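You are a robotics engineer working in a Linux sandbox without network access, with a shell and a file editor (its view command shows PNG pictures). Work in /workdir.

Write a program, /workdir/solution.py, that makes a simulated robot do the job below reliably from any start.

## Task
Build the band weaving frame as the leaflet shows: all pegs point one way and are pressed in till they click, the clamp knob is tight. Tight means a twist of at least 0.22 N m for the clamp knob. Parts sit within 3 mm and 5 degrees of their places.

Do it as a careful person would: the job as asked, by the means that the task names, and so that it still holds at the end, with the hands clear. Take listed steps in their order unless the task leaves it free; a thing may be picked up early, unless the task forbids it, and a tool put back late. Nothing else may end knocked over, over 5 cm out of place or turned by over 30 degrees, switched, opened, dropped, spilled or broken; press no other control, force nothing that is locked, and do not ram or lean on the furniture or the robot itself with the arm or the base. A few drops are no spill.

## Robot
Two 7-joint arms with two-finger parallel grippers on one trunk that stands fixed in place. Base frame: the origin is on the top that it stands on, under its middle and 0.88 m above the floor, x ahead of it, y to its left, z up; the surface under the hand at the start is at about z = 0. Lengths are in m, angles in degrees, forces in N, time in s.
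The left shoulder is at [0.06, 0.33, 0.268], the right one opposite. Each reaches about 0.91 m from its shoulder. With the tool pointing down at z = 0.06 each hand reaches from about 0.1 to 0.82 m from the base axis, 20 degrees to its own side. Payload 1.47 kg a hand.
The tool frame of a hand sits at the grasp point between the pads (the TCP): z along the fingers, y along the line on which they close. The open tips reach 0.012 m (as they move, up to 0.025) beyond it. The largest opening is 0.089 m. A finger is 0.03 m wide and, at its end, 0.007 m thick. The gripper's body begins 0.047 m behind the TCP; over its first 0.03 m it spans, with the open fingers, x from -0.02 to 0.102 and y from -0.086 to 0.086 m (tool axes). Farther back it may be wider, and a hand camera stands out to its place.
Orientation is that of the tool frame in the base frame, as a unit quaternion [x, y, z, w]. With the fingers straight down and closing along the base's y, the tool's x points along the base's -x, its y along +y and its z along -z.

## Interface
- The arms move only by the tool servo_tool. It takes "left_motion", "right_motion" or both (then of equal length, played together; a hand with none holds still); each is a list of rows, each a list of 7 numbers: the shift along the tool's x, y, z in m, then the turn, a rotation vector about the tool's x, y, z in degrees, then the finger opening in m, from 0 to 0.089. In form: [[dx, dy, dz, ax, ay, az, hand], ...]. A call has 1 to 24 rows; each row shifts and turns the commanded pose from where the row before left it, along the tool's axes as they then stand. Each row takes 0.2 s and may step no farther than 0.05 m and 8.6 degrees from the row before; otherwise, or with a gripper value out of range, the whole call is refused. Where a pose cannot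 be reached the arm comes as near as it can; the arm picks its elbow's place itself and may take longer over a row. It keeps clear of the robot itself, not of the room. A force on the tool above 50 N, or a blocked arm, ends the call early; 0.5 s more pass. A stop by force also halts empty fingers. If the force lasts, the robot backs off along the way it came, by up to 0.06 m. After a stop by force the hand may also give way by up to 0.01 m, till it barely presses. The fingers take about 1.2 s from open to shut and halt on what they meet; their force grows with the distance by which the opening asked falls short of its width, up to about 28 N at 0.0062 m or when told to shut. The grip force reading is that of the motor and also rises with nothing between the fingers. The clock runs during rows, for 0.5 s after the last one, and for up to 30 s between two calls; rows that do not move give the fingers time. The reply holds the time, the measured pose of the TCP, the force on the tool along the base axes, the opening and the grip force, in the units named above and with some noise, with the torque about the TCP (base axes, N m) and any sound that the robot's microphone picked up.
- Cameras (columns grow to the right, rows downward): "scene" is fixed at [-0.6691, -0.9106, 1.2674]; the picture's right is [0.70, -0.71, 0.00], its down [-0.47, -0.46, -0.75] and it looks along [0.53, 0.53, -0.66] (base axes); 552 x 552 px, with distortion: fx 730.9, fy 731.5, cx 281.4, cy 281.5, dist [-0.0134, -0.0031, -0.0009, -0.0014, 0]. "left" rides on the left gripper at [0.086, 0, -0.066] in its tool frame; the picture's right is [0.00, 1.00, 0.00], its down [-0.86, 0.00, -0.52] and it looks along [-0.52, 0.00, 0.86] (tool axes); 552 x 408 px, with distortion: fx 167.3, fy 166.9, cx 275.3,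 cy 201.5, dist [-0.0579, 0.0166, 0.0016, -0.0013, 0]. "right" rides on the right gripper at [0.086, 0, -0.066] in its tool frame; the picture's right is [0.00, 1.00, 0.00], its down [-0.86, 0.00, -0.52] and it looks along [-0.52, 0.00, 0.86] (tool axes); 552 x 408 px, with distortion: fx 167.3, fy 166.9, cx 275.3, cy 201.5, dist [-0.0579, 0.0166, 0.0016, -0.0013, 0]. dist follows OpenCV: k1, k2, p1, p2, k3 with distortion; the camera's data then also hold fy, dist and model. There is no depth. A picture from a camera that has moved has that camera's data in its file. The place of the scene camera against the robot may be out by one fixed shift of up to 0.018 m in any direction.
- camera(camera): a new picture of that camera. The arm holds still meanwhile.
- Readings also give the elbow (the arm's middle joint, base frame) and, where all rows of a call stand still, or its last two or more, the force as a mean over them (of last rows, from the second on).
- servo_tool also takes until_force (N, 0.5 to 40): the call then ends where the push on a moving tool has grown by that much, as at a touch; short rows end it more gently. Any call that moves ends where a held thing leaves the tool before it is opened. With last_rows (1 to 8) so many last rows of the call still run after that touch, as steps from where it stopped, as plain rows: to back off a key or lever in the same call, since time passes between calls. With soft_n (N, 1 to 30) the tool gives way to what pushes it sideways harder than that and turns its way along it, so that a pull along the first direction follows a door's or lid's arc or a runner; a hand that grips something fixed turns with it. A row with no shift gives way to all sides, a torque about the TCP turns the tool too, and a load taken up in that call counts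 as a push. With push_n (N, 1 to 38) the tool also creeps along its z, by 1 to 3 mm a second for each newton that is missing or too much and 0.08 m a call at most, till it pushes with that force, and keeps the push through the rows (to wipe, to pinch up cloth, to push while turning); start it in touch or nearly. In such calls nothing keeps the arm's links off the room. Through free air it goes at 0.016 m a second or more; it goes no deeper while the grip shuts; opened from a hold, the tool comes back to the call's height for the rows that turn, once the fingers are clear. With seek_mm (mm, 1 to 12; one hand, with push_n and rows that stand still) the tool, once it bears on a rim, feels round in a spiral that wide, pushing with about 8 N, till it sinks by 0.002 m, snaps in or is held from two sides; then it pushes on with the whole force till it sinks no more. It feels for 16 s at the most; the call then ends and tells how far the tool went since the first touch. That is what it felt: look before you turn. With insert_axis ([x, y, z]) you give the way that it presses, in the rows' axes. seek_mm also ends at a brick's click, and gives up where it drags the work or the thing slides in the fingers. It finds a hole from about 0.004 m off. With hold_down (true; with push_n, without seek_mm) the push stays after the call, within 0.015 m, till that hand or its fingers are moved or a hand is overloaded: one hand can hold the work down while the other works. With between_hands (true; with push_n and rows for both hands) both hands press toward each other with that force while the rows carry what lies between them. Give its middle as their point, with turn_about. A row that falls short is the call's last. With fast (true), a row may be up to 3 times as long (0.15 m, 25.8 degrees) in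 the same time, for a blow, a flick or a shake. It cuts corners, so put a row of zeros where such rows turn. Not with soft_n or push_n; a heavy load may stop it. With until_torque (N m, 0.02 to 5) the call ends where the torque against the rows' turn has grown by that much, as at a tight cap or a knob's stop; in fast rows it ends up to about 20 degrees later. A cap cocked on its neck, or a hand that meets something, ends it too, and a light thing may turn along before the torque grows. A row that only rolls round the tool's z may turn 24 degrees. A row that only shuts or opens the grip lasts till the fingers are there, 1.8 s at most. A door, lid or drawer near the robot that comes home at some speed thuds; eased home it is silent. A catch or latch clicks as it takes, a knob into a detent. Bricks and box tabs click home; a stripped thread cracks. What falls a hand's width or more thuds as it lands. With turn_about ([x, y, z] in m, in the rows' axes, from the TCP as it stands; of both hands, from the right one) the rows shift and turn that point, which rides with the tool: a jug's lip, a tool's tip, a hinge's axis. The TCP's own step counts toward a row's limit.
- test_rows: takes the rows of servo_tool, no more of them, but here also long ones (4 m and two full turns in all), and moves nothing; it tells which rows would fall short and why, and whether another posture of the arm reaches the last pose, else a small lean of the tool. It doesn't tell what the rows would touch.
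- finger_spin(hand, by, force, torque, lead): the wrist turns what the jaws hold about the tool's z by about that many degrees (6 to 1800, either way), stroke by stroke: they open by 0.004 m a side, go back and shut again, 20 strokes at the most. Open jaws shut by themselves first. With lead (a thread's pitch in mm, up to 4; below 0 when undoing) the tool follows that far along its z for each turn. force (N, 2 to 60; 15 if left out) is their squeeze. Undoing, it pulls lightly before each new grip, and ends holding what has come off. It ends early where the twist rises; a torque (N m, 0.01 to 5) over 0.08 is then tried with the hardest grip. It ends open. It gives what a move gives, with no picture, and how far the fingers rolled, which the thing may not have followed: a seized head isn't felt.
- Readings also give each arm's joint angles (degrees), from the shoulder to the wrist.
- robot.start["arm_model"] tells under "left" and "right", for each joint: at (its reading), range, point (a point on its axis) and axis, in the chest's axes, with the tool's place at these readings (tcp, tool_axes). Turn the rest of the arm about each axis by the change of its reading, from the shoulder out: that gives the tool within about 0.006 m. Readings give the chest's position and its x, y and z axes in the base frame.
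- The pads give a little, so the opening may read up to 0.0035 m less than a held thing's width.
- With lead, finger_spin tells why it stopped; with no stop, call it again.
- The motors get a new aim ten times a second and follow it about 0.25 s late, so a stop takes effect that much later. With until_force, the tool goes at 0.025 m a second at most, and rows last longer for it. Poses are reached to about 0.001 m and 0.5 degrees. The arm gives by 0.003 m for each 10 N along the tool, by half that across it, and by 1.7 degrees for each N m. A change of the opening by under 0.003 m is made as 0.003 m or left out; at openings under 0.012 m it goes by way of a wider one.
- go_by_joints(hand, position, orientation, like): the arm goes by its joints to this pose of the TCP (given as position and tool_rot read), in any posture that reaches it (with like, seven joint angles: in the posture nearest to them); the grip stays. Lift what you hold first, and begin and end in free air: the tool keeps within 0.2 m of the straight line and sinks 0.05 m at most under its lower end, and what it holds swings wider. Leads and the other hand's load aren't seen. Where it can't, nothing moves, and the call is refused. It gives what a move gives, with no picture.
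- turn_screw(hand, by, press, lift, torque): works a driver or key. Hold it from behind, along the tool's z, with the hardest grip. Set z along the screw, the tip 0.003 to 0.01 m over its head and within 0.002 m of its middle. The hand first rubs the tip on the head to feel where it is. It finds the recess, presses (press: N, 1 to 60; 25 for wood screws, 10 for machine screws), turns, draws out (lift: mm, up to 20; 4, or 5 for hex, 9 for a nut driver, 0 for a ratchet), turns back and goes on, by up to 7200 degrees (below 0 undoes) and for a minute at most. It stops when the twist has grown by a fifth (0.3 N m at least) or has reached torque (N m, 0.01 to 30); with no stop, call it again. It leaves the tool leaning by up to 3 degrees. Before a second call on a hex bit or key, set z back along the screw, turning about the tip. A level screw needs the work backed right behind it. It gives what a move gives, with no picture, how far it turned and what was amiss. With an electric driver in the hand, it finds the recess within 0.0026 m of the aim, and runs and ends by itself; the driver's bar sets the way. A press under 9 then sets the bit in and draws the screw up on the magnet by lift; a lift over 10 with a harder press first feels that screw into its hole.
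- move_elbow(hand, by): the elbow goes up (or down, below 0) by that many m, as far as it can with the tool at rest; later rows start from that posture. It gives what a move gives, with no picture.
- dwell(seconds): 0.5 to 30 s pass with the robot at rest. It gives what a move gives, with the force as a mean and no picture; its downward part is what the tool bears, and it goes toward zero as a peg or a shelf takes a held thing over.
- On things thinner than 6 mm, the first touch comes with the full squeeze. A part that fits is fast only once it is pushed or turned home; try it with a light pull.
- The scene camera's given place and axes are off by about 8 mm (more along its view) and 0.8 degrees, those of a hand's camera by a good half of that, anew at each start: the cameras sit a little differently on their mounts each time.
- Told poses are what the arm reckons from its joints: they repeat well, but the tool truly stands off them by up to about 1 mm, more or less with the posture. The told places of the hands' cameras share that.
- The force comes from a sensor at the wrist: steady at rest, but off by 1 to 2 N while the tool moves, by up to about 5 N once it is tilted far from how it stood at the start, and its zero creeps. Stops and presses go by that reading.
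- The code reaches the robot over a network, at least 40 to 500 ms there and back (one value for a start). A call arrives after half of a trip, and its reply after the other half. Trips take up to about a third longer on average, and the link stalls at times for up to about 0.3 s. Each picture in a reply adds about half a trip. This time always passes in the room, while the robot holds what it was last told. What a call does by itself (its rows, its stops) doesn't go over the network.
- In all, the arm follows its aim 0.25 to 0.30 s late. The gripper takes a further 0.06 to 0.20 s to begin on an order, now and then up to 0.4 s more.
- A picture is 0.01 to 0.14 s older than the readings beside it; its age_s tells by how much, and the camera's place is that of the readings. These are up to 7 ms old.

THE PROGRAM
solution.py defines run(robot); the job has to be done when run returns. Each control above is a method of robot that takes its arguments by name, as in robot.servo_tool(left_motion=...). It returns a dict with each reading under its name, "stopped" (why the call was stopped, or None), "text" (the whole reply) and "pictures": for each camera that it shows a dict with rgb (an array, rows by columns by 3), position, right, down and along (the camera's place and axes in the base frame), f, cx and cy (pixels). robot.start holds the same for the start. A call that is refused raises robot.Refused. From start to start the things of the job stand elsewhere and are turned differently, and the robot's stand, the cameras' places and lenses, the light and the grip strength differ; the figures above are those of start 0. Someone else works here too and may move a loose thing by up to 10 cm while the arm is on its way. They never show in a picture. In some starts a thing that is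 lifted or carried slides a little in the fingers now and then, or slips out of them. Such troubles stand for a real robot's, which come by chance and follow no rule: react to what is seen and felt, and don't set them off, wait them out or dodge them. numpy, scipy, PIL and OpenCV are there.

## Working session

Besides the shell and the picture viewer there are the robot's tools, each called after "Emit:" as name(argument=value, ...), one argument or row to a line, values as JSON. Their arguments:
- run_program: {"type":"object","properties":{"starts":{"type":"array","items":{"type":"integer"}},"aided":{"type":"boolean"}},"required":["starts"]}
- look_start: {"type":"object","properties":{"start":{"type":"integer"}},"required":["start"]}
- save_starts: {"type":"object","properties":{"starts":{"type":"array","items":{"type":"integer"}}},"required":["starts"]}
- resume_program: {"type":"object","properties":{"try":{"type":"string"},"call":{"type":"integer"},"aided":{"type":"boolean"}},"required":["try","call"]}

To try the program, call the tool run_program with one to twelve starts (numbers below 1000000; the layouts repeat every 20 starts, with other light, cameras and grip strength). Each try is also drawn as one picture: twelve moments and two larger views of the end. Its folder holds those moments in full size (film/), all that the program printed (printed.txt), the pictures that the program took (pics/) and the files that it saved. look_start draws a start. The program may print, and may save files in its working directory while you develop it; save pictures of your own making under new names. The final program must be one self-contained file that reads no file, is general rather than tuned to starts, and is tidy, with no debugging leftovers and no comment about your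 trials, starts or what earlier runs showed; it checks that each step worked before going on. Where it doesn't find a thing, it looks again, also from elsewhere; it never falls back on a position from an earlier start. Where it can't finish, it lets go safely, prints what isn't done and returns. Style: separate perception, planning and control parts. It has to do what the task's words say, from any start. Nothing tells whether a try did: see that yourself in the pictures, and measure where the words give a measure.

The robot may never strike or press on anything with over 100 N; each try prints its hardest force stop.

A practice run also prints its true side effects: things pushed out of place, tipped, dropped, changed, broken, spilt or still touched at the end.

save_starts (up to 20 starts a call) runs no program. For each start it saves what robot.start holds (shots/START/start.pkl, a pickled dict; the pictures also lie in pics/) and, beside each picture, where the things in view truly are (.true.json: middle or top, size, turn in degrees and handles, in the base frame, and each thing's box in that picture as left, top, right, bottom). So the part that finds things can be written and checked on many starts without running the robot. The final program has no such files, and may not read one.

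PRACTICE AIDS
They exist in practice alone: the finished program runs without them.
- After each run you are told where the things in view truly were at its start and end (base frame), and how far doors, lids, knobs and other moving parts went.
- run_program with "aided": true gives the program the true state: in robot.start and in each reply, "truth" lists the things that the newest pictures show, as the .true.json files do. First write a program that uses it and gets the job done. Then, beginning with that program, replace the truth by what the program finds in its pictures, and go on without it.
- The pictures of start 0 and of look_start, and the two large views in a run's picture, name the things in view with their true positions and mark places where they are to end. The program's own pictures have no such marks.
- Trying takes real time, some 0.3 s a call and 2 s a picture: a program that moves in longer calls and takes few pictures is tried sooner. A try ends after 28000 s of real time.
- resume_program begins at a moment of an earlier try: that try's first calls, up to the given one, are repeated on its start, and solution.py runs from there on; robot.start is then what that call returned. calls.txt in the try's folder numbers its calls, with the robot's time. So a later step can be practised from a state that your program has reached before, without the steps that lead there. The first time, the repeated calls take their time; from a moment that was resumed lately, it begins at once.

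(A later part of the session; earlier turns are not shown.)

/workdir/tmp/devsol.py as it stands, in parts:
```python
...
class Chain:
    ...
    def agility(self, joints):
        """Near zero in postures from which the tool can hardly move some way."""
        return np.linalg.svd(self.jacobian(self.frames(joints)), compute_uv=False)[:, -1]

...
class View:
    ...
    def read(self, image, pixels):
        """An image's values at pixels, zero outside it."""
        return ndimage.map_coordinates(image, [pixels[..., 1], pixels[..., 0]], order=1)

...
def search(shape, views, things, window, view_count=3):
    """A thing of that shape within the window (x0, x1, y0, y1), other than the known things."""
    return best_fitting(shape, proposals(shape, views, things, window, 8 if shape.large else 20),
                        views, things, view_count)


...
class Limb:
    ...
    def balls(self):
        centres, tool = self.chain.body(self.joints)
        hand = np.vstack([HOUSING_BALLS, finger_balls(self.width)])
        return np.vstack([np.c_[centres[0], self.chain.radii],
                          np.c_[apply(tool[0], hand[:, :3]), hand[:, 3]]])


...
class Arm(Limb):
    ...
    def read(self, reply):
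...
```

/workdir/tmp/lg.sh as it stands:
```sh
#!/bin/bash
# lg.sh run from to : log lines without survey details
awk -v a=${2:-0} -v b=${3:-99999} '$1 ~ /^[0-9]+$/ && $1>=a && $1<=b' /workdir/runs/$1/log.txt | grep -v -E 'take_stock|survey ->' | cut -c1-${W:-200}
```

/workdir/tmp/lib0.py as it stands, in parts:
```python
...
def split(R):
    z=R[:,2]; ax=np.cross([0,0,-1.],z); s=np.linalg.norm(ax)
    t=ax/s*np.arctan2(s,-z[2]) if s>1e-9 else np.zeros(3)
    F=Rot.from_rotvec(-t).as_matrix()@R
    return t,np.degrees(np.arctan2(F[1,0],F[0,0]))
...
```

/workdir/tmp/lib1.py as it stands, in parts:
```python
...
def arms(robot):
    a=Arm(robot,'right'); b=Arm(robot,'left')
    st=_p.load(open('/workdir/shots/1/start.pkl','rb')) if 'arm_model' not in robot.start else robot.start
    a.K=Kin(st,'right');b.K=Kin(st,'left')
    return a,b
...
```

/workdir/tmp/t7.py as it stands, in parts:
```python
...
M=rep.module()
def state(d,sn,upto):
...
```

View /workdir/start0/pics/000_scene.png

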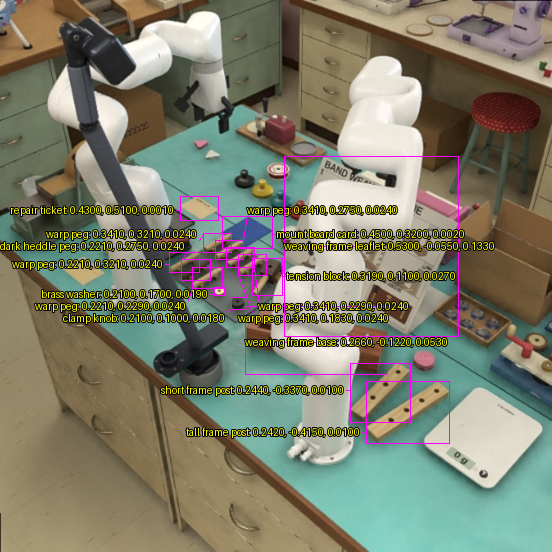

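```bash
cd /workdir/tmp && for r in 22 23 28 30; do echo "=== $r"; a=$(grep -n "STEP the tension block" ../runs/033_start$r/log.txt | head -1 | awk '{print $2}'); W=220 ./lg.sh 033_start$r $a 9999 | grep -v -E "step ->|turn |side_views" | head -60; done
```

```text
=== 22
 665   1080 feel -> left left[ 0.3  0.1 -0.5] F[-0.2 -1.1  1.1] [0.0s]
 665   1080 === STEP the tension block
 665   1080 first_pick -> g5 left c0.00 at[347 326  54] z[-0.0, 0.0, -1.0] q[  0 -14   1 166   1  29   5]  [1.0s]
 670   1087 confirm True tension block err[-0.6  0.   0.1] yaw -85.1/-85.0 tilt 0 ev62/62,0.94
 672   1093 feel -> left left[-0.1  1.   0.9] F[ 0.  -1.2  1. ] [0.0s]
 675   1100 onward -> left c0.00 at[292 -50  89] z[-0.0, 0.0, -1.0] q[  59    8    0  133    0   40 -111] [0.0s]
 686   1118    views ['53/55', '80/84'] side mount [ 0.9 -0.6 -0.9]
 686   1118 sight -> tension block err[ 1.1 -1.1  1.2] yaw 100.3/101.0 tilt 0 ev80/84,0.72 slid[ 0.9 -0.7  0.5] [0.  0.4 0.2] | base err[ 1.5 -1.4 -0.4] yaw 100.3/100.0 tilt 0 ev165/173,0.98 [0.8s]
 689   1122    views ['50/53', '75/82'] side mount [ 0.7 -0.7 -1.1]
 689   1122 sight -> tension block err[ 1.6 -1.2  0.6] yaw 100.3/101.0 tilt 0 ev75/82,0.74 slid[ 1.3 -0.2  0.1] [0.  0.3 0.2] | base err[ 1.6 -1.  -0.7] yaw 100.3/100.0 tilt 0 ev161/170,0.97 [0.7s]
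 689   1122 slide_in 
 692   1131   feel -> left left[-1.2 -0.2 -2.6] F[-0.7 -0.4  3.6] [0.0s]
 692   1131 slide_in -> out 0.6 F[-0.7 -0.4  3.6] [0.0s]
 694   1136 feel -> left left[0.3 0.9 0. ] F[ 0.  -1.2  0.8] [0.0s]
 695   1136 in_place -> True tension block err[ 1.1 -1.   0.1] yaw 100.4/101.0 tilt 0 ev57/59,0.86 [0.3s]
 695   1136 === STEP the washer
 695   1136 first_pick -> g2 left c0.22 at[200 376  38] z[-0.36, -0.21, -0.91] q[-23 -19   1 171   5  52   4]  [2.4s]
 705   1153 confirm True washer err[-0.9 -0.7 -0.3] yaw -89.5/-85.0 tilt 0 ev28/29,0.98
 708   1160 feel -> left left[-0.4 -0.5  0.1] F[-0.1 -1.2  0.9] [0.0s]
 711   1167 onward -> left c0.00 at[299 -55 116] z[-0.27, 0.32, -0.91] q[ 57  24   0 103   3  78   6] [0.1s]
 727   1194    views ['22/22', '5/7'] side mount [ 0.9  0.5 -0.3]
 727   1194 sight -> washer err[-2.2  1.2 -0.2] yaw -49.5/-161.0 tilt 0 ev5/7,0.00 slid[-1.4  1.8  0.2] [ 0.   0.9 -0. ] | base err[ 0.3 -0.6 -0.1] yaw 100.4/100.0 tilt 0 ev140/145,0.92 [0.7s]
 728   1196 slide_in 
 733   1203   feel -> left left[  0.2   0.6 -13.3] F[-0.3 -1.2  1.3] [0.0s]
 738   1209   feel -> left left[ -0.1  -0.  -13. ] F[-0.1 -1.1  1.2] [0.0s]
 743   1215   feel -> left left[  0.3  -0.4 -13. ] F[-0.2 -1.1  1.2] [0.0s]
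 748   1221   feel -> left left[ -0.1   0.9 -12.8] F[-0.3 -1.   1. ] [0.0s]
 754   1228   feel -> left left[  0.    0.9 -13.1] F[-0.2 -0.9  1.2] [0.0s]
 759   1235   feel -> left left[ -0.    0.1 -12.9] F[-0.4 -0.9  1.3] [0.0s]
 766   1243   feel -> left left[  0.1  -0.  -13. ] F[-0.1 -0.9  1.4] [0.0s]
 771   1249   feel -> left left[ -0.3   0.5 -13. ] F[-0.4 -1.1  1.4] [0.0s]
 779   1259   feel -> left left[ 0.5 -0.7 -0.4] F[-3.  -1.1  1.9] [0.0s]
 779   1259 slide_in -> out 7.9 F[-3.  -1.1  1.9] [0.2s]
 780   1261 MOVED brass washer [ 0.  0. -8.] to [294. -50.  87.] yaw -161.0 -154.0 tilt 0
 781   1262 feel -> left left[ 0.5  0.4 -0.1] F[-0.2 -1.2  1.1] [0.0s]
 782   1262 in_place -> True washer err[-0.8  0.7 -0.6] yaw 100.3/-154.0 tilt 0 ev25/26,0.86 [0.3s]
 782   1262 === STEP the clamp knob
 782   1262 first_pick -> g2 left c0.21 at[207 304  39] z[-0.42, -0.03, -0.91] q[  4 -19   1 171   5  52   5]  [2.3s]
 796   1285 confirm True clamp knob err[-0.9 -0.1  0.4] yaw -85.3/-85.0 tilt 0 ev35/35,0.99
 799   1293 feel -> left left[ 1.2 -0.1  0.2] F[-0.2 -1.2  1. ] [0.0s]
 802   1300 onward -> left c0.00 at[295 -52 125] z[-0.27, 0.32, -0.91] q[ 57  22   0 104   3  79   6] [0.1s]
 816   1320    views ['29/39', '18/18'] side mount [ 1.1  0.1 -0.2]
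 816   1320 sight -> clamp knob err[-0.8 -0.5  1.3] yaw -49.7/-139.0 tilt 1 ev18/18,0.99 slid[ 0.9 -0.9  1.1] [-0.1  1.2  0. ] | base err[ 0.2 -0.1 -0.2] yaw 100.4/100.0 tilt 0 ev139/145,0.92 [1.9s]
 817   1324 slide_in 
 822   1331   feel -> left left[-0.1  0.7 -3.8] F[-0.7 -1.3  1.6] [0.0s]
 822   1331 slide_in -> out 1.8 F[-0.7 -1.3  1.6] [0.0s]
 824   1335 feel -> left left[ 0.2 -0.1  0.1] F[-0.6 -1.4  1.2] [0.0s]
 825   1335 in_place -> True clamp knob err[-0.2  0.4 -0.6] yaw 100.3/-139.0 tilt 0 ev25/39,0.95 [0.4s]
 825   1335 === STEP tightening the knob
 825   1335 strokes -> 240 left c0.01 at[294 -50 121] z[-0.0, 0.0, -1.0] q[  58    4    0  131    0   45 -141] [0.6s]
 838   1356 feel -> left left[-0.2  0.3 -0. ] F[-0.4 -1.6  1.2] [0.0s]
 852   1395 MOVED clamp knob [ 0.  0. -3.] to [294. -50. 102.] yaw -139.0 -19.0 tilt 0
 870   1442 MOVED clamp knob [ 0.  0. -3.] to [294. -50.  99.] yaw -19.0 101.0 tilt 0
 878   1460 STOP servo_tool stopped in row 3 (left hand): the torque grew by the amount asked; the commanded pose is now the measured one
 884   1468 STOP servo_tool stopped in row 2 (left hand): the torque grew by the amount asked; the commanded pose is now the measured one
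 886   1472 feel -> left left[ 0.1  0.4 -0. ] F[-0.3 -1.4  1.2] [0.0s]
 887   1472 in_place -> True clamp knob err[-0.9 -1.5  0.5] yaw 100.3/-155.0 tilt 0 ev34/34,0.92 [0.4s]
=== 23
 927   1651 feel -> left left[-0.6  0.3  0.4] F[-0.8  0.4 -0.8] [0.0s]
 927   1651 === STEP the tension block
 927   1651 first_pick -> g5 left c0.00 at[345 324  55] z[-0.0, 0.0, -1.0] q[  0 -15   1 166   1  29   4]  [1.1s]
 932   1658 confirm True tension block err[ 0.4 -0.1  0.8] yaw -86.8/-87.0 tilt 0 ev60/64,0.93
 934   1665 feel -> left left[-0.6  0.1  0.3] F[-0.6 -0.3 -1.2] [0.0s]
 937   1672 onward -> left c0.00 at[230 -43  89] z[-0.0, 0.0, -1.0] q[  65    2    0  140    0   38 -103] [0.0s]
 947   1691    views ['52/54', '66/76'] side mount [ 0.4  0.5 -0.2]
 947   1691 sight -> tension block err[-0.5 -0.5  1.3] yaw 101.7/102.0 tilt 0 ev66/76,0.88 slid[ 0.6 -0.1  0.3] [ 0.1 -0.4  0. ] | base err[-0.3  0.5 -0.6] yaw 101.8/102.0 tilt 0 ev139/151,0.92 [0.8s]
 950   1695    views ['53/56', '64/75'] side mount [ 0.5 -0.4 -0.2]
 950   1695 sight -> tension block err[-0.4 -0.1  0.8] yaw 101.6/102.0 tilt 0 ev64/75,0.86 slid[ 1.5 -0.5 -0.1] [ 0.2 -0.   0.1] | base err[-0.3  0.8 -0.6] yaw 101.7/102.0 tilt 0 ev120/137,0.91 [0.7s]
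 950   1695 slide_in 
 956   1708   feel -> left left[-0.8  1.  -3. ] F[-0.6  0.1 -0.6] [0.0s]
 956   1708 slide_in -> out 1.0 F[-0.6  0.1 -0.6] [0.0s]
 958   1714 feel -> left left[ 0.3 -0.5 -0.4] F[-0.7  0.  -1.2] [0.0s]
 968   1730 in_place -> True tension block err[-0.6  0.3  0. ] yaw 101.6/102.0 tilt 0 ev70/73,0.94 [1.5s]
 968   1730 === STEP the washer
 968   1730 first_pick -> g2 left c0.21 at[201 378  38] z[-0.35, -0.23, -0.91] q[-24 -18   1 171   5  52   5]  [2.4s]
 974   1741 confirm True washer err[-0.  -0.4 -0.6] yaw -87.0/-87.0 tilt 0 ev28/29,0.99
 976   1747 feel -> left left[-0.4 -0.7  0.7] F[-1.3 -0.3 -0.8] [0.0s]
 979   1754 onward -> left c0.00 at[231 -47 115] z[-0.09, 0.41, -0.91] q[ 68  17   0 113  -5  74  -8] [0.2s]
 991   1774    views ['20/22', '12/12'] side mount [ 0.3 -0.1  0.1]
 991   1774 sight -> washer err[-0.   4.  -0.9] yaw -78.4/169.0 tilt 1 ev12/12,0.23 slid[-0.   1.5 -0.3] [ 0.  -0.2 -0. ] | base err[-0.1  1.2 -0.7] yaw 101.6/102.0 tilt 0 ev122/159,0.97 [0.8s]
 992   1777 slide_in 
 997   1784   feel -> left left[ -0.7   0.4 -12.2] F[-1.6 -0.1 -1.2] [0.0s]
1002   1790   feel -> left left[  0.2   0.5 -12.3] F[-1.6 -0.3 -1. ] [0.0s]
1007   1797   feel -> left left[ -0.2  -0.3 -12.4] F[-1.6 -0.4 -1.1] [0.0s]
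1012   1804   feel -> left left[ -0.3   0.1 -12.3] F[-1.6 -0.  -1.2] [0.0s]
1018   1812   feel -> left left[ -0.3   0.5 -12.3] F[-1.4 -0.3 -1.2] [0.0s]
1023   1818   feel -> left left[  0.5  -0.5 -11.9] F[-1.5  0.1 -1.1] [0.0s]
1028   1825   feel -> left left[ -0.5   0.8 -12.1] F[-1.4 -0.2 -1.1] [0.0s]
1033   1832   feel -> left left[  0.2  -0.1 -12.5] F[-1.8 -0.1 -1.3] [0.0s]
1038   1839   feel -> left left[ -0.1   0.3 -12.1] F[-1.6 -0.2 -1.5] [0.0s]
1043   1846   feel -> left left[  0.    0.5 -12. ] F[-1.8 -0.1 -1.2] [0.0s]
1048   1852   feel -> left left[ -0.3   0.2 -12.1] F[-1.6 -0.3 -1.1] [0.0s]
1054   1860   feel -> left left[ -0.3  -0.1 -12. ] F[-1.5 -0.3 -0.9] [0.0s]
1059   1867   feel -> left left[  0.    0.6 -12.1] F[-1.4 -0.2 -1.3] [0.0s]
1065   1875   feel -> left left[  0.4  -0.4 -10.9] F[-1.6  0.  -1.2] [0.0s]
1070   1882   feel -> left left[ -0.3   0.2 -12. ] F[-1.4 -0.  -0.9] [0.0s]
1075   1889   feel -> left left[  0.2   0.1 -12.2] F[-1.4 -0.4 -1.1] [0.0s]
1080   1896   feel -> left left[ -0.2  -0.6 -10.8] F[-1.6 -0.3 -1. ] [0.0s]
1086   1904   feel -> left left[ -0.3   0.7 -12. ] F[-1.2 -0.1 -1.3] [0.0s]
1091   1910   feel -> left left[ -0.1  -0.1 -11.9] F[-1.5 -0.5 -0.8] [0.0s]
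1096   1917   feel -> left left[ -0.1   0.1 -12.1] F[-1.2 -0.1 -1. ] [0.0s]
1101   1924   feel -> left left[ -0.    0.1 -11.8] F[-1.4 -0.1 -1.3] [0.0s]
1105   1930   feel -> left left[ 0.2 -0.6 -1.1] F[-0.5  0.1  1.3] [0.0s]
1105   1930 slide_in -> out 8.6 F[-0.5  0.1  1.3] [0.5s]
1106   1932 MOVED brass washer [ -1.   0. -11.] to [229. -43.  86.] yaw 169.0 169.0 tilt 0
1107   1934 feel -> left left[ 0.3 -0.1  0.2] F[-1.6 -0.3 -1.5] [0.0s]
1108   1934 in_place -> True washer err[ 1.   1.7 -0.7] yaw 101.4/169.0 tilt 0 ev25/25,0.80 [0.4s]
1108   1934 === STEP the clamp knob
1108   1934 first_pick -> g2 left c0.22 at[206 306  39] z[-0.42, -0.02, -0.91] q[  4 -19   1 171   5  52   5]  [2.1s]
1121   1959 confirm True clamp knob err[0.7 0.  0.1] yaw -86.3/-87.0 tilt 0 ev32/35,0.99
1123   1965 feel -> left left[-0.7  0.6  0.5] F[-1.4 -0.4 -1.1] [0.0s]
1126   1972 onward -> left c0.00 at[231 -46 124] z[-0.08, 0.42, -0.91] q[ 68  16   0 113  -5  76  -8] [0.1s]
1138   1992    views ['33/36', '22/26'] side mount [-0.3 -0.2  0.6]
1138   1992 sight -> clamp knob err[-0.9  3.2 -0.7] yaw -78.6/-169.0 tilt 1 ev22/26,0.99 slid[-0.8  3.5 -1. ] [-0.  -0.7  0. ] | base err[-0.1  1.2 -1. ] yaw 101.6/102.0 tilt 0 ev124/159,0.98 [0.8s]
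1139   1995 slide_in 
1144   2001   feel -> left left[  0.2  -0.8 -12.3] F[-1.2 -0.  -0.8] [0.0s]
1150   2009   feel -> left left[ -0.1   0.6 -13.1] F[-1.2 -0.1 -1.2] [0.0s]
1155   2016   feel -> left left[ -0.    0.2 -13.1] F[-1.2 -0.1 -1.4] [0.0s]
=== 28
 675   1153 feel -> left left[-0.2  0.1  0.3] F[0.6 0.6 0.5] [0.0s]
 675   1153 === STEP the tension block
 675   1153 first_pick -> g5 left c0.00 at[356 309  55] z[0.0, 0.0, -1.0] q[  3 -12   1 164   0  29   4]  [1.1s]
 680   1160 confirm True tension block err[ 0.5 -0.6  0.6] yaw -90.2/-90.0 tilt 0 ev63/63,0.92
 682   1167 feel -> left left[ 0.  -0.1  0.4] F[0.1 1.1 0.6] [0.0s]
 685   1173 onward -> left c0.00 at[302 -60  90] z[-0.0, -0.0, -1.0] q[  58   10    0  130    0   40 -113] [0.0s]
 696   1192    views ['52/55', '70/76'] side mount [-0.7 -0.3 -0.3]
 696   1192 sight -> tension block err[ 0.9 -0.8  1. ] yaw 99.3/99.0 tilt 0 ev70/76,0.91 slid[ 1.3 -0.3  0.6] [0.  0.2 0.1] | base err[ 1.7 -0.4 -0.5] yaw 99.2/99.0 tilt 0 ev127/151,0.94 [0.7s]
 700   1196    views ['53/55', '65/72'] side mount [-0.7 -0.9  0. ]
 700   1196 sight -> tension block err[ 1.4 -0.2  0.6] yaw 98.8/99.0 tilt 0 ev65/72,0.91 slid[ 1.7 -0.3  0.2] [0.  0.1 0.1] | base err[ 1.9 -0.  -0.8] yaw 99.2/99.0 tilt 0 ev109/133,0.94 [0.8s]
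 701   1199 slide_in 
 705   1208   feel -> left left[-0.1  0.3 -2.8] F[0.7 1.1 3.6] [0.0s]
 705   1208 slide_in -> out 0.8 F[0.7 1.1 3.6] [0.0s]
 707   1214 feel -> left left[0.4 1.  0.6] F[0.5 1.1 0.2] [0.0s]
 717   1229 in_place -> True tension block err[ 0.  -0.2  0.9] yaw 98.9/99.0 tilt 0 ev72/73,0.93 [1.5s]
 717   1229 === STEP the washer
 717   1229 first_pick -> g2 left c0.17 at[215 371  38] z[-0.37, -0.2, -0.91] q[-20 -16   1 169   5  52   5]  [2.3s]
 723   1241 confirm True washer err[-0.9 -1.6 -0.4] yaw -92.1/-90.0 tilt 0 ev29/29,0.99
 726   1249 feel -> left left[0.  0.2 0.5] F[0.4 0.4 0.3] [0.0s]
 727   1250 MOVED brass washer [ 2. -1.  0.] to [212. 369.  19.] yaw -90.0 -84.0 tilt 0
 729   1256 onward -> left c0.00 at[304 -62 116] z[-0.27, 0.33, -0.91] q[ 57  26   0 100   3  79   5] [0.1s]
 742   1278    views ['22/22', '2/5'] side mount [ 0.   0.1 -0. ]
 742   1278 sight -> washer err[-1.4  1.  -0.2] yaw -50.8/-163.0 tilt 0 ev2/5,0.15 slid[ 0.   0.1 -0.3] [ 0.   0.7 -0. ] | base err[ 1.   0.1 -0.3] yaw 99.2/99.0 tilt 0 ev113/149,0.88 [0.8s]
 743   1280 slide_in 
 748   1286   feel -> left left[ -0.1   0.4 -12.9] F[0.6 0.8 1. ] [0.0s]
 753   1293   feel -> left left[  0.1   0.2 -13.2] F[0.2 1.  0.8] [0.0s]
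 758   1299   feel -> left left[  0.5  -0.8 -12.8] F[0.5 0.9 0.8] [0.0s]
 763   1306   feel -> left left[ -0.   -0.2 -12.4] F[0.  1.2 0.7] [0.0s]
 768   1312   feel -> left left[ -0.1   0.4 -13. ] F[0.  0.8 0.8] [0.0s]
 773   1318   feel -> left left[ -0.7   0.4 -12.9] F[0.5 1.  0.7] [0.0s]
 778   1325   feel -> left left[  0.5  -0.6 -12.6] F[0.  1.  0.4] [0.0s]
 783   1332   feel -> left left[ -0.    0.7 -13.1] F[0.2 1.  0.9] [0.0s]
 791   1341   feel -> left left[ -0.2   0.6 -12.4] F[0.  1.3 0.8] [0.0s]
 796   1348   feel -> left left[ -0.1  -0.  -12.8] F[0.5 1.1 1.1] [0.0s]
 802   1355   feel -> left left[ -0.3   0.5 -13.1] F[0.1 1.1 1.4] [0.0s]
 807   1362   feel -> left left[ -0.1  -0.2 -11.7] F[-0.   1.3  0.8] [0.0s]
 812   1368   feel -> left left[  0.    0.1 -12.9] F[0.6 0.7 1. ] [0.0s]
 819   1377   feel -> left left[  0.9   0.3 -12.1] F[0.  1.  1.4] [0.0s]
 824   1384   feel -> left left[ -0.4  -0.5 -13.1] F[0.  1.2 1. ] [0.0s]
 829   1390   feel -> left left[ -0.7   0.5 -12.6] F[0.4 1.2 0.7] [0.0s]
 831   1394   feel -> left left[-0.4  0.1 -0.5] F[-0.5  2.2  4.2] [0.0s]
 831   1394 slide_in -> out 8.0 F[-0.5  2.2  4.2] [0.4s]
 832   1396 MOVED brass washer [-1.  0. -9.] to [300. -59.  86.] yaw -163.0 -162.0 tilt 0
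 833   1398 feel -> left left[-0.3 -0.8 -0.5] F[0.2 1.1 0.8] [0.0s]
 834   1398 in_place -> True washer err[ 0.8  0.3 -0.6] yaw 98.9/-162.0 tilt 0 ev25/25,0.79 [0.3s]
 834   1398 === STEP the clamp knob
 834   1398 first_pick -> g2 left c0.17 at[215 299  39] z[-0.42, 0.0, -0.91] q[  7 -17   1 169   4  52   4]  [2.2s]
 847   1421 confirm True clamp knob err[-0.  -0.3  0.5] yaw -90.0/-90.0 tilt 0 ev35/35,0.99
 848   1424 MOVED clamp knob [93. -6.  0.] to [303. 294.  18.] yaw -90.0 -88.0 tilt 0
 849   1428 feel -> left left[ 0.4 -1.6 -0.4] F[0.3 1.2 1.1] [0.0s]
 851   1432 TROUBLE the fingers shut to 0 mm, which is not the clamp knob
 852   1435 feel -> left left[-0.1 -0.2  0.8] F[0.3 0.8 0.8] [0.0s]
 852   1435 survey 
 889   1489 === STEP the clamp knob
 889   1489 first_pick -> g1 left c0.10 at[306 294  38] z[-0.22, -0.13, -0.97] q[  2  -9   1 162  13  40  22]  [2.4s]
 893   1498 confirm True clamp knob err[ 0.  -1.   0.3] yaw 0.0/-88.0 tilt 0 ev35/35,0.82
 895   1505 feel -> left left[-0.2 -0.3 -0.8] F[0.1 0.8 0.3] [0.0s]
 898   1512 onward -> left c0.00 at[303 -62 126] z[-0.17, 0.2, -0.96] q[ 57  17   0 111   2  67   5] [0.2s]
 913   1546    views ['33/35', '20/35'] side mount [ 0.  -0.2 -0.1]
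 913   1546 sight -> clamp knob err[-6.3  7.6 -3.7] yaw -51.1/-169.0 tilt 1 ev20/35,0.43 slid[-5.9  7.1 -3.6] [-0.  -2.7 -0. ] | base err[ 1.   0.1 -0.3] yaw 99.0/99.0 tilt 0 ev109/145,0.98 [1.8s]
=== 30
 870   1465 feel -> right left[-0.2 -0.1 -0.3] F[-0.1  0.8  0.6] [0.0s]
 870   1465 === STEP the tension block
 870   1465 first_pick -> g5 left c0.00 at[343 204  55] z[0.0, 0.0, -1.0] q[ 23 -10   1 161   0  29  24]  [1.1s]
 880   1483 confirm True tension block err[-0.4  0.3  0.9] yaw -90.3/-90.0 tilt 0 ev62/65,0.96
 882   1489 feel -> left left[-0.8 -0.2  0.2] F[ 0.9 -1.5  0.9] [0.0s]
 883   1491 MOVED tension block [1. 2. 0.] to [313. 205.  31.] yaw -90.0 -90.0 tilt 0
 885   1496 onward -> left c0.00 at[ 317 -198   89] z[-0.0, -0.0, -1.0] q[  64   31    0   98    0   51 -101] [0.0s]
 895   1512    views ['48/51', '72/76'] side mount [0.5 0.4 1. ]
 895   1512 sight -> tension block err[-1.2  0.5  1. ] yaw 104.8/105.0 tilt 3 ev72/76,0.87 slid[-1.8  0.6 -3.2] [ 0.   2.8 -0.1] | base err[-2.   0.8 -0.8] yaw 104.7/105.0 tilt 0 ev145/151,0.94 [0.8s]
 898   1515    views ['42/52', '69/73'] side mount [0.1 0.5 1.2]
 898   1515 sight -> tension block err[-0.6  1.3  0.3] yaw 104.3/104.0 tilt 0 ev69/73,0.88 slid[-1.1  0.7 -3.5] [0.1 2.9 0.1] | base err[-1.4  1.6 -0.8] yaw 104.6/105.0 tilt 0 ev128/135,0.94 [0.8s]
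 898   1515 slide_in 
 901   1524   feel -> left left[-0.2  0.5 -3.2] F[ 0.3 -0.6  4.1] [0.0s]
 901   1524 slide_in -> out 1.2 F[ 0.3 -0.6  4.1] [0.0s]
 903   1529 feel -> left left[ 0.4 -0.8  0.2] F[ 0.8 -1.7  0.8] [0.0s]
 904   1529 in_place -> True tension block err[-0.5  2.1 -0.4] yaw 104.7/105.0 tilt 0 ev54/59,0.81 [0.3s]
 904   1529 === STEP the washer
 904   1529 first_pick -> g2 left c0.17 at[203 261  38] z[-0.36, 0.22, -0.91] q[ 27 -16   1 169  -2  52  -3]  [2.7s]
 912   1543 confirm True washer err[-0.2 -1.2 -0.3] yaw -91.8/-90.0 tilt 0 ev26/29,0.95
 914   1549 feel -> left left[-0.6  0.4  0.3] F[ 1.2 -2.   1.1] [0.0s]
 917   1555 onward -> left c0.00 at[ 321 -200  115] z[-0.3, 0.3, -0.91] q[61 55  0 51  7 98 15] [0.1s]
 931   1576    views ['14/22', '7/7'] side mount [-0.4 -0.  -1.3]
 931   1576 sight -> washer err[ 0.1  0.3 -0.7] yaw -45.1/-113.0 tilt 0 ev7/7,0.00 slid[-0.5  0.9 -0.4] [ 0.  -1.1  0. ] | base err[-1.9  0.4 -0.5] yaw 104.6/105.0 tilt 0 ev49/52,0.96 [1.4s]
 932   1579 slide_in 
 934   1583   feel -> left left[-0.9  0.6 -0.5] F[ 1.3 -2.   0.8] [0.0s]
 934   1583 slide_in -> out 8.0 F[ 1.3 -2.   0.8] [0.0s]
 935   1584 MOVED brass washer [ 1.  0. -8.] to [ 317. -198.   87.] yaw -114.0 -113.0 tilt 0
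 936   1586 feel -> left left[ 0.5 -0.5 -0.2] F[ 0.9 -2.2  1. ] [0.0s]
 937   1586 in_place -> True washer err[-1.6  1.5 -1.1] yaw 104.4/-113.0 tilt 0 ev24/26,0.83 [0.4s]
 937   1586 === STEP the clamp knob
 937   1586 first_pick -> g1 left c0.12 at[201 192  38] z[-0.22, 0.13, -0.97] q[ 41 -18   1 170   5  43   8]  [3.0s]
 951   1609 confirm True clamp knob err[ 0.1 -0.9  0.6] yaw -89.9/-90.0 tilt 0 ev35/35,0.97
 953   1615 feel -> left left[-0.1 -0.4  0. ] F[ 1.  -2.   1.1] [0.0s]
 956   1622 onward -> left c0.00 at[ 316 -199  123] z[-0.06, 0.25, -0.97] q[ 65  42   0  73  -3  80 -10] [0.1s]
 973   1665    views ['21/30', '20/21'] side mount [ 0.1 -0.3 -1.1]
 973   1665 sight -> clamp knob err[-1.  -0.7  1. ] yaw -75.5/-136.0 tilt 0 ev20/21,0.96 slid[-0.9  0.4 -0. ] [-0.1  1.7  0. ] | base err[-2.4  0.9 -0.5] yaw 104.6/105.0 tilt 0 ev83/89,0.81 [1.8s]
 974   1669 slide_in 
 978   1675   feel -> left left[-0.4  0.8 -3.6] F[ 0.9 -2.8  5.5] [0.0s]
 978   1675 slide_in -> out 1.6 F[ 0.9 -2.8  5.5] [0.0s]
 980   1680 feel -> left left[ 0.4 -0.8  3.2] F[ 0.8 -2.   0.8] [0.0s]
 981   1680 in_place -> True clamp knob err[-1.3  2.2 -0.9] yaw 104.4/-135.0 tilt 0 ev29/38,0.97 [0.4s]
 981   1680 === STEP tightening the knob
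 981   1680 strokes -> 240 left c0.17 at[ 316 -196  120] z[-0.0, 0.0, -1.0] q[  64   28    0   97    0   55 -147] [0.6s]
 994   1701 feel -> left left[-1.8 -0.3 -0.1] F[ 0.4 -1.9  0.8] [0.0s]
1001   1720 MOVED short frame post [-2.  1.  0.] to [291. -95. 119.] yaw 105.0 104.0 tilt 91
1001   1720 MOVED tension block [-2. -1.  0.] to [ 346. -190.   66.] yaw 105.0 104.0 tilt 0
1007   1734 MOVED clamp knob [-1.  0. -2.] to [ 316. -198.  103.] yaw -135.0 -136.0 tilt 0
1021   1770 MOVED clamp knob [ 0.  0. -3.] to [ 316. -198.  100.] yaw -136.0 -137.0 tilt 0
1034   1804 MOVED clamp knob [ 1.  1. -2.] to [ 317. -197.   98.] yaw -137.0 -136.0 tilt 0
1038   1811 STOP servo_tool stopped in row 3 (left hand): the torque grew by the amount asked; the commanded pose is now the measured one
1043   1818 STOP servo_tool stopped in row 4 (left hand): the torque grew by the amount asked; the commanded pose is now the measured one
1045   1823 feel -> left left[-0.2  0.3  0.2] F[ 0.7 -1.7  0.9] [0.0s]
1046   1823 in_place -> True clamp knob err[ 0.2 -0.2  0. ] yaw 104.4/-147.0 tilt 0 ev30/34,0.98 [0.4s]
```

```bash
cd /workdir/runs && grep -H -E "slipped|held thing left" 0{28,29,30,31,32,33}*/log.txt | cut -c1-170; echo; grep -H -E "MOVED" 0{29,30,33}*/log.txt | python3 -c "
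import sys,re
for l in sys.stdin:
    m=re.search(r'\[([^\]]*)\]',l); v=[float(x) for x in m[1].split()]
    if (v[0]**2+v[1]**2)**.5>20: print(l.strip()[:170])
"; cat 033_start25/calls.txt | sed -n 1,5p; ls 033_start25 | head -80 | tr '\n' ' '
```

```text
030_start0/log.txt: 747   1516 STOP go_by_joints stopped (right hand): the held thing left the tool; the commanded pose is now the measured one
030_start0/log.txt: 747   1516 TROUBLE the warp peg slipped out of the right hand
033_start25/log.txt: 482    852 STOP servo_tool stopped in row 6 (left hand): the held thing left the tool; the commanded pose is now the measured one
033_start25/log.txt: 482    852 TROUBLE the warp peg slipped out of the left hand
033_start25/log.txt: 989   1699 STOP go_by_joints stopped (left hand): the held thing left the tool; the commanded pose is now the measured one
033_start25/log.txt: 989   1699 TROUBLE the washer slipped out of the left hand
033_start26/log.txt:  96    180 STOP servo_tool stopped in row 1 (right hand): the held thing left the tool; the commanded pose is now the measured one
033_start26/log.txt:  96    180 TROUBLE the base slipped out of the right hand
033_start26/log.txt: 206    388 STOP servo_tool stopped in row 7 (right hand): the held thing left the tool; the commanded pose is now the measured one
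033_start26/log.txt: 206    388 TROUBLE the tall post slipped out of the right hand

030_start0/log.txt: 494   1008 MOVED warp peg [ 22. -12.  -5.] to [363. 171.  99.] yaw -90.0 -146.0 tilt 83
030_start0/log.txt: 628   1269 MOVED warp peg [-27.  -7.  10.] to [352.  58. 164.] yaw -149.0 153.0 tilt 89
030_start4/log.txt: 906   1466 MOVED warp peg [-21. -11. -15.] to [322. 310. 186.] yaw -143.0 159.0 tilt 100
033_start22/log.txt: 458    754 MOVED warp peg [21.  3. 18.] to [353. 339. 119.] yaw 158.0 -143.0 tilt 90
033_start23/log.txt: 122    224 MOVED weaving frame base [-66.   8.   0.] to [244.  88.  53.] yaw 100.0 102.0 tilt 0
033_start25/log.txt: 849   1470 MOVED brass washer [ -39.  -59. -102.] to [ 226. -100.    2.] yaw -140.0 -44.0 tilt 0
033_start25/log.txt: 990   1701   MOVED brass washer [  2. -26.  -1.] to [ 262. -262.   12.] yaw 93.0 -87.0 tilt 90
033_start26/log.txt: 285    528 MOVED tension block [-2. 32. -2.] to [321. 142.  29.] yaw -90.0 -90.0 tilt 8
033_start27/log.txt: 399    730 MOVED warp peg [21. -3. -8.] to [361. 280.  95.] yaw -90.0 -144.0 tilt 76
033_start28/log.txt: 848   1424 MOVED clamp knob [93. -6.  0.] to [303. 294.  18.] yaw -90.0 -88.0 tilt 0
033_start30/log.txt: 116    197 MOVED weaving frame base [ 15. -27.   0.] to [326. -67.  53.] yaw 105.0 105.0 tilt 0
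033_start30/log.txt: 565    950 MOVED warp peg [ 26. -11.  -9.] to [355. 265.  95.] yaw -90.0 -141.0 tilt 79
033_start30/log.txt: 566    951 MOVED warp peg [-26.   2. -14.] to [354. 156.  88.] yaw -144.0 163.0 tilt 81
1 2.8 s servo_tool
2 4.8 s go_by_joints
3 6.6 s go_by_joints
4 8.5 s go_by_joints
5 10.3 s go_by_joints
calls.txt film film.png log.txt o0090_pick.jpg o0099_sight.jpg o0120_pick.jpg o0137_sight.jpg o0138_sight.jpg o0140_sight.jpg o0141_sight.jpg o0151_check.jpg o0158_pick.jpg o0172_sight.jpg o0173_sight.jpg o0179_check.jpg o0190_pick.jpg o0204_sight.jpg o0205_sight.jpg o0207_sight.jpg o0208_sight.jpg o0262_pick.jpg o0289_sight.jpg o0290_sight.jpg o0340_pick.jpg o0355_sight.jpg o0356_sight.jpg o0404_pick.jpg o0420_sight.jpg o0421_sight.jpg o0476_pick.jpg o0532_pick.jpg o0547_sight.jpg o0548_sight.jpg o0598_pick.jpg o0615_sight.jpg o0616_sight.jpg o0618_sight.jpg o0619_sight.jpg o0685_pick.jpg o0707_sight.jpg o0708_sight.jpg o0710_sight.jpg o0711_sight.jpg o0758_pick.jpg o0774_sight.jpg o0775_sight.jpg o0777_sight.jpg o0778_sight.jpg o0798_check.jpg o0804_pick.jpg o0817_sight.jpg o0818_sight.jpg o0830_sight.jpg o0831_sight.jpg o0870_check.jpg o0918_pick.jpg o0981_pick.jpg pics printed.txt rec.pkl s0085.pkl s0107.pkl s0151.pkl s0179.pkl s0255.pkl s0336.pkl s0399.pkl s0472.pkl s0526.pkl s0593.pkl s0679.pkl s0754.pkl s0798.pkl s0911.pkl s0978.pkl solution.py grep: 028*/log.txt: No such file or directory
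```

```bash
cd /workdir/runs && grep -l -i "seek" */printed.txt */log.txt 2>/dev/null | head; grep -h -i -E "seek|felt|spiral" */printed.txt */log.txt 2>/dev/null | cut -c1-420 | sort | uniq | head -20; grep -h "cpu" 033*/printed.txt
```

```text
007_start1/printed.txt
008_start1/printed.txt
right still {'push_n': 20, 'seek_mm': 4, 'insert_axis': [0.3473792250857236, -0.6254600984808132, 0.6986611046760899]} [3.204e-01 3.000e-04 1.229e-01] F [-0.2, 0.7, -0.3] M [-0.07, 0.0, -0.08] w 0.036 []
right still {'push_n': 20, 'seek_mm': 4, 'insert_axis': [0.5284636838511916, -0.4730779780603491, 0.7049279122894482]} [ 0.3259 -0.1307  0.1678] F [-0.4, -1.1, 7.4] M [0.09, -0.23, -0.08] w 0.036 ['the right tool went since the first touch: [0.0028, 0.0034, -0.0041]']
right still {'push_n': 20, 'seek_mm': 4, 'insert_axis': [0.7086188178890105, 0.023799765281212703, 0.7051900042585267]} [ 0.3093 -0.0007  0.0951] F [-0.4, 0.5, 0.4] M [-0.04, -0.04, -0.06] w 0.0 ['stops so far: 4, the hardest at 89 N', "stopped in row 3 (right hand): the arm was blocked (arm near the robot's body); the commanded pose is now the measured one"]
right still {'push_n': 20, 'seek_mm': 4, 'insert_axis': [0.7092967989377489, -0.0026156033648626607, 0.7049051068304871]} [ 0.3221 -0.1339  0.1417] F [-4.2, -3.3, 8.3] M [-0.14, -0.1, -0.21] w 0.036 ['the right tool went since the first touch: [-0.0005, -0.0001, -0.002]']
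calls 891 real 2530s cpu 154s
calls 1228 real 3581s cpu 238s
calls 1374 real 3236s cpu 283s
calls 1109 real 3359s cpu 553s
calls 1497 real 4266s cpu 386s
calls 1609 real 4691s cpu 231s
calls 1052 real 2944s cpu 250s
```

```bash
cd /workdir/tmp && cat > t31.py <<'E'
"""agility of postures used, and link-link gaps"""
from t7 import *
import re
for d in ['033_start22','033_start26','033_start27','033_start30']:
    sn=int(sorted(glob.glob(f'/workdir/runs/{d}/s0*.pkl'))[0][-8:-4]); job,rec=state(d,sn,sn); A=[];G=[]
    for n,name,kw,r in rec[1:]:
        if name=='go_by_joints':
            h=kw['hand']; ch=job.control.arms[h].chain; q0=job.control.arms[h].joints
            A.append((ch.agility(np.linspace(q0,kw['like'],8)).min(),isinstance(r,str),job.control.arms[h].width,n))
        if name!='camera' and isinstance(r,dict):
            for a in job.control.arms.values(): a.read(r)
            L,R=job.control.arms.values(); k=len(M.LINK_BALLS); a,b=L.balls()[:k],R.balls()[:k]
            G.append(((np.linalg.norm(a[:,None,:3]-b[:,:3],axis=2)-a[:,None,3]-b[:,3]).min(),n))
    A=np.array(A); G=np.array(G); print(d,'agility pct',np.percentile(A[:,0],[1,5,10,25,50]).round(3).tolist(),'refused',A[A[:,1]>0][:,0].round(3).tolist())
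    print('   link gaps',[(round(g*1e3),int(n)) for g,n in G[np.argsort(G[:,0])][:120:10]])
    print('   range',job.control.arms['left'].chain.low,job.control.arms['left'].chain.high)
E
python3 t31.py
```

```text
033_start22 agility pct [0.036, 0.07, 0.091, 0.117, 0.134] refused []
   link gaps [(34, 657), (43, 635), (44, 645), (45, 236), (52, 229), (60, 223), (68, 507), (75, 546), (79, 409), (80, 432), (82, 429), (84, 481)]
   range [-175. -116. -175.   -3. -175.  -95. -175.] [175. 118. 175. 181. 175. 178. 175.]
033_start26 agility pct [0.07, 0.098, 0.109, 0.118, 0.134] refused []
   link gaps [(12, 864), (16, 770), (17, 768), (19, 760), (21, 858), (22, 846), (23, 744), (24, 754), (26, 559), (32, 550), (34, 548), (38, 290)]
   range [-175. -116. -175.   -3. -175.  -95. -175.] [175. 118. 175. 181. 175. 178. 175.]
033_start27 agility pct [0.006, 0.027, 0.06, 0.106, 0.134] refused [0.022, 0.024, 0.022, 0.108, 0.126, 0.152, 0.138, 0.126, 0.139, 0.149, 0.138, 0.138, 0.138, 0.149, 0.139, 0.153, 0.153, 0.15]
   link gaps [(13, 588), (15, 573), (17, 574), (25, 592), (27, 672), (36, 649), (38, 653), (41, 393), (43, 180), (47, 219), (49, 525), (51, 209)]
   range [-175. -116. -175.   -3. -175.  -95. -175.] [175. 118. 175. 181. 175. 178. 175.]
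033_start30 agility pct [0.012, 0.035, 0.056, 0.104, 0.13] refused [0.023, 0.022, 0.021, 0.02, 0.022, 0.025]
   link gaps [(13, 604), (21, 598), (25, 854), (26, 846), (28, 589), (30, 447), (31, 449), (33, 592), (35, 369), (37, 826), (39, 358), (43, 349)]
   range [-175. -116. -175.   -3. -175.  -95. -175.] [175. 118. 175. 181. 175. 178. 175.]
```

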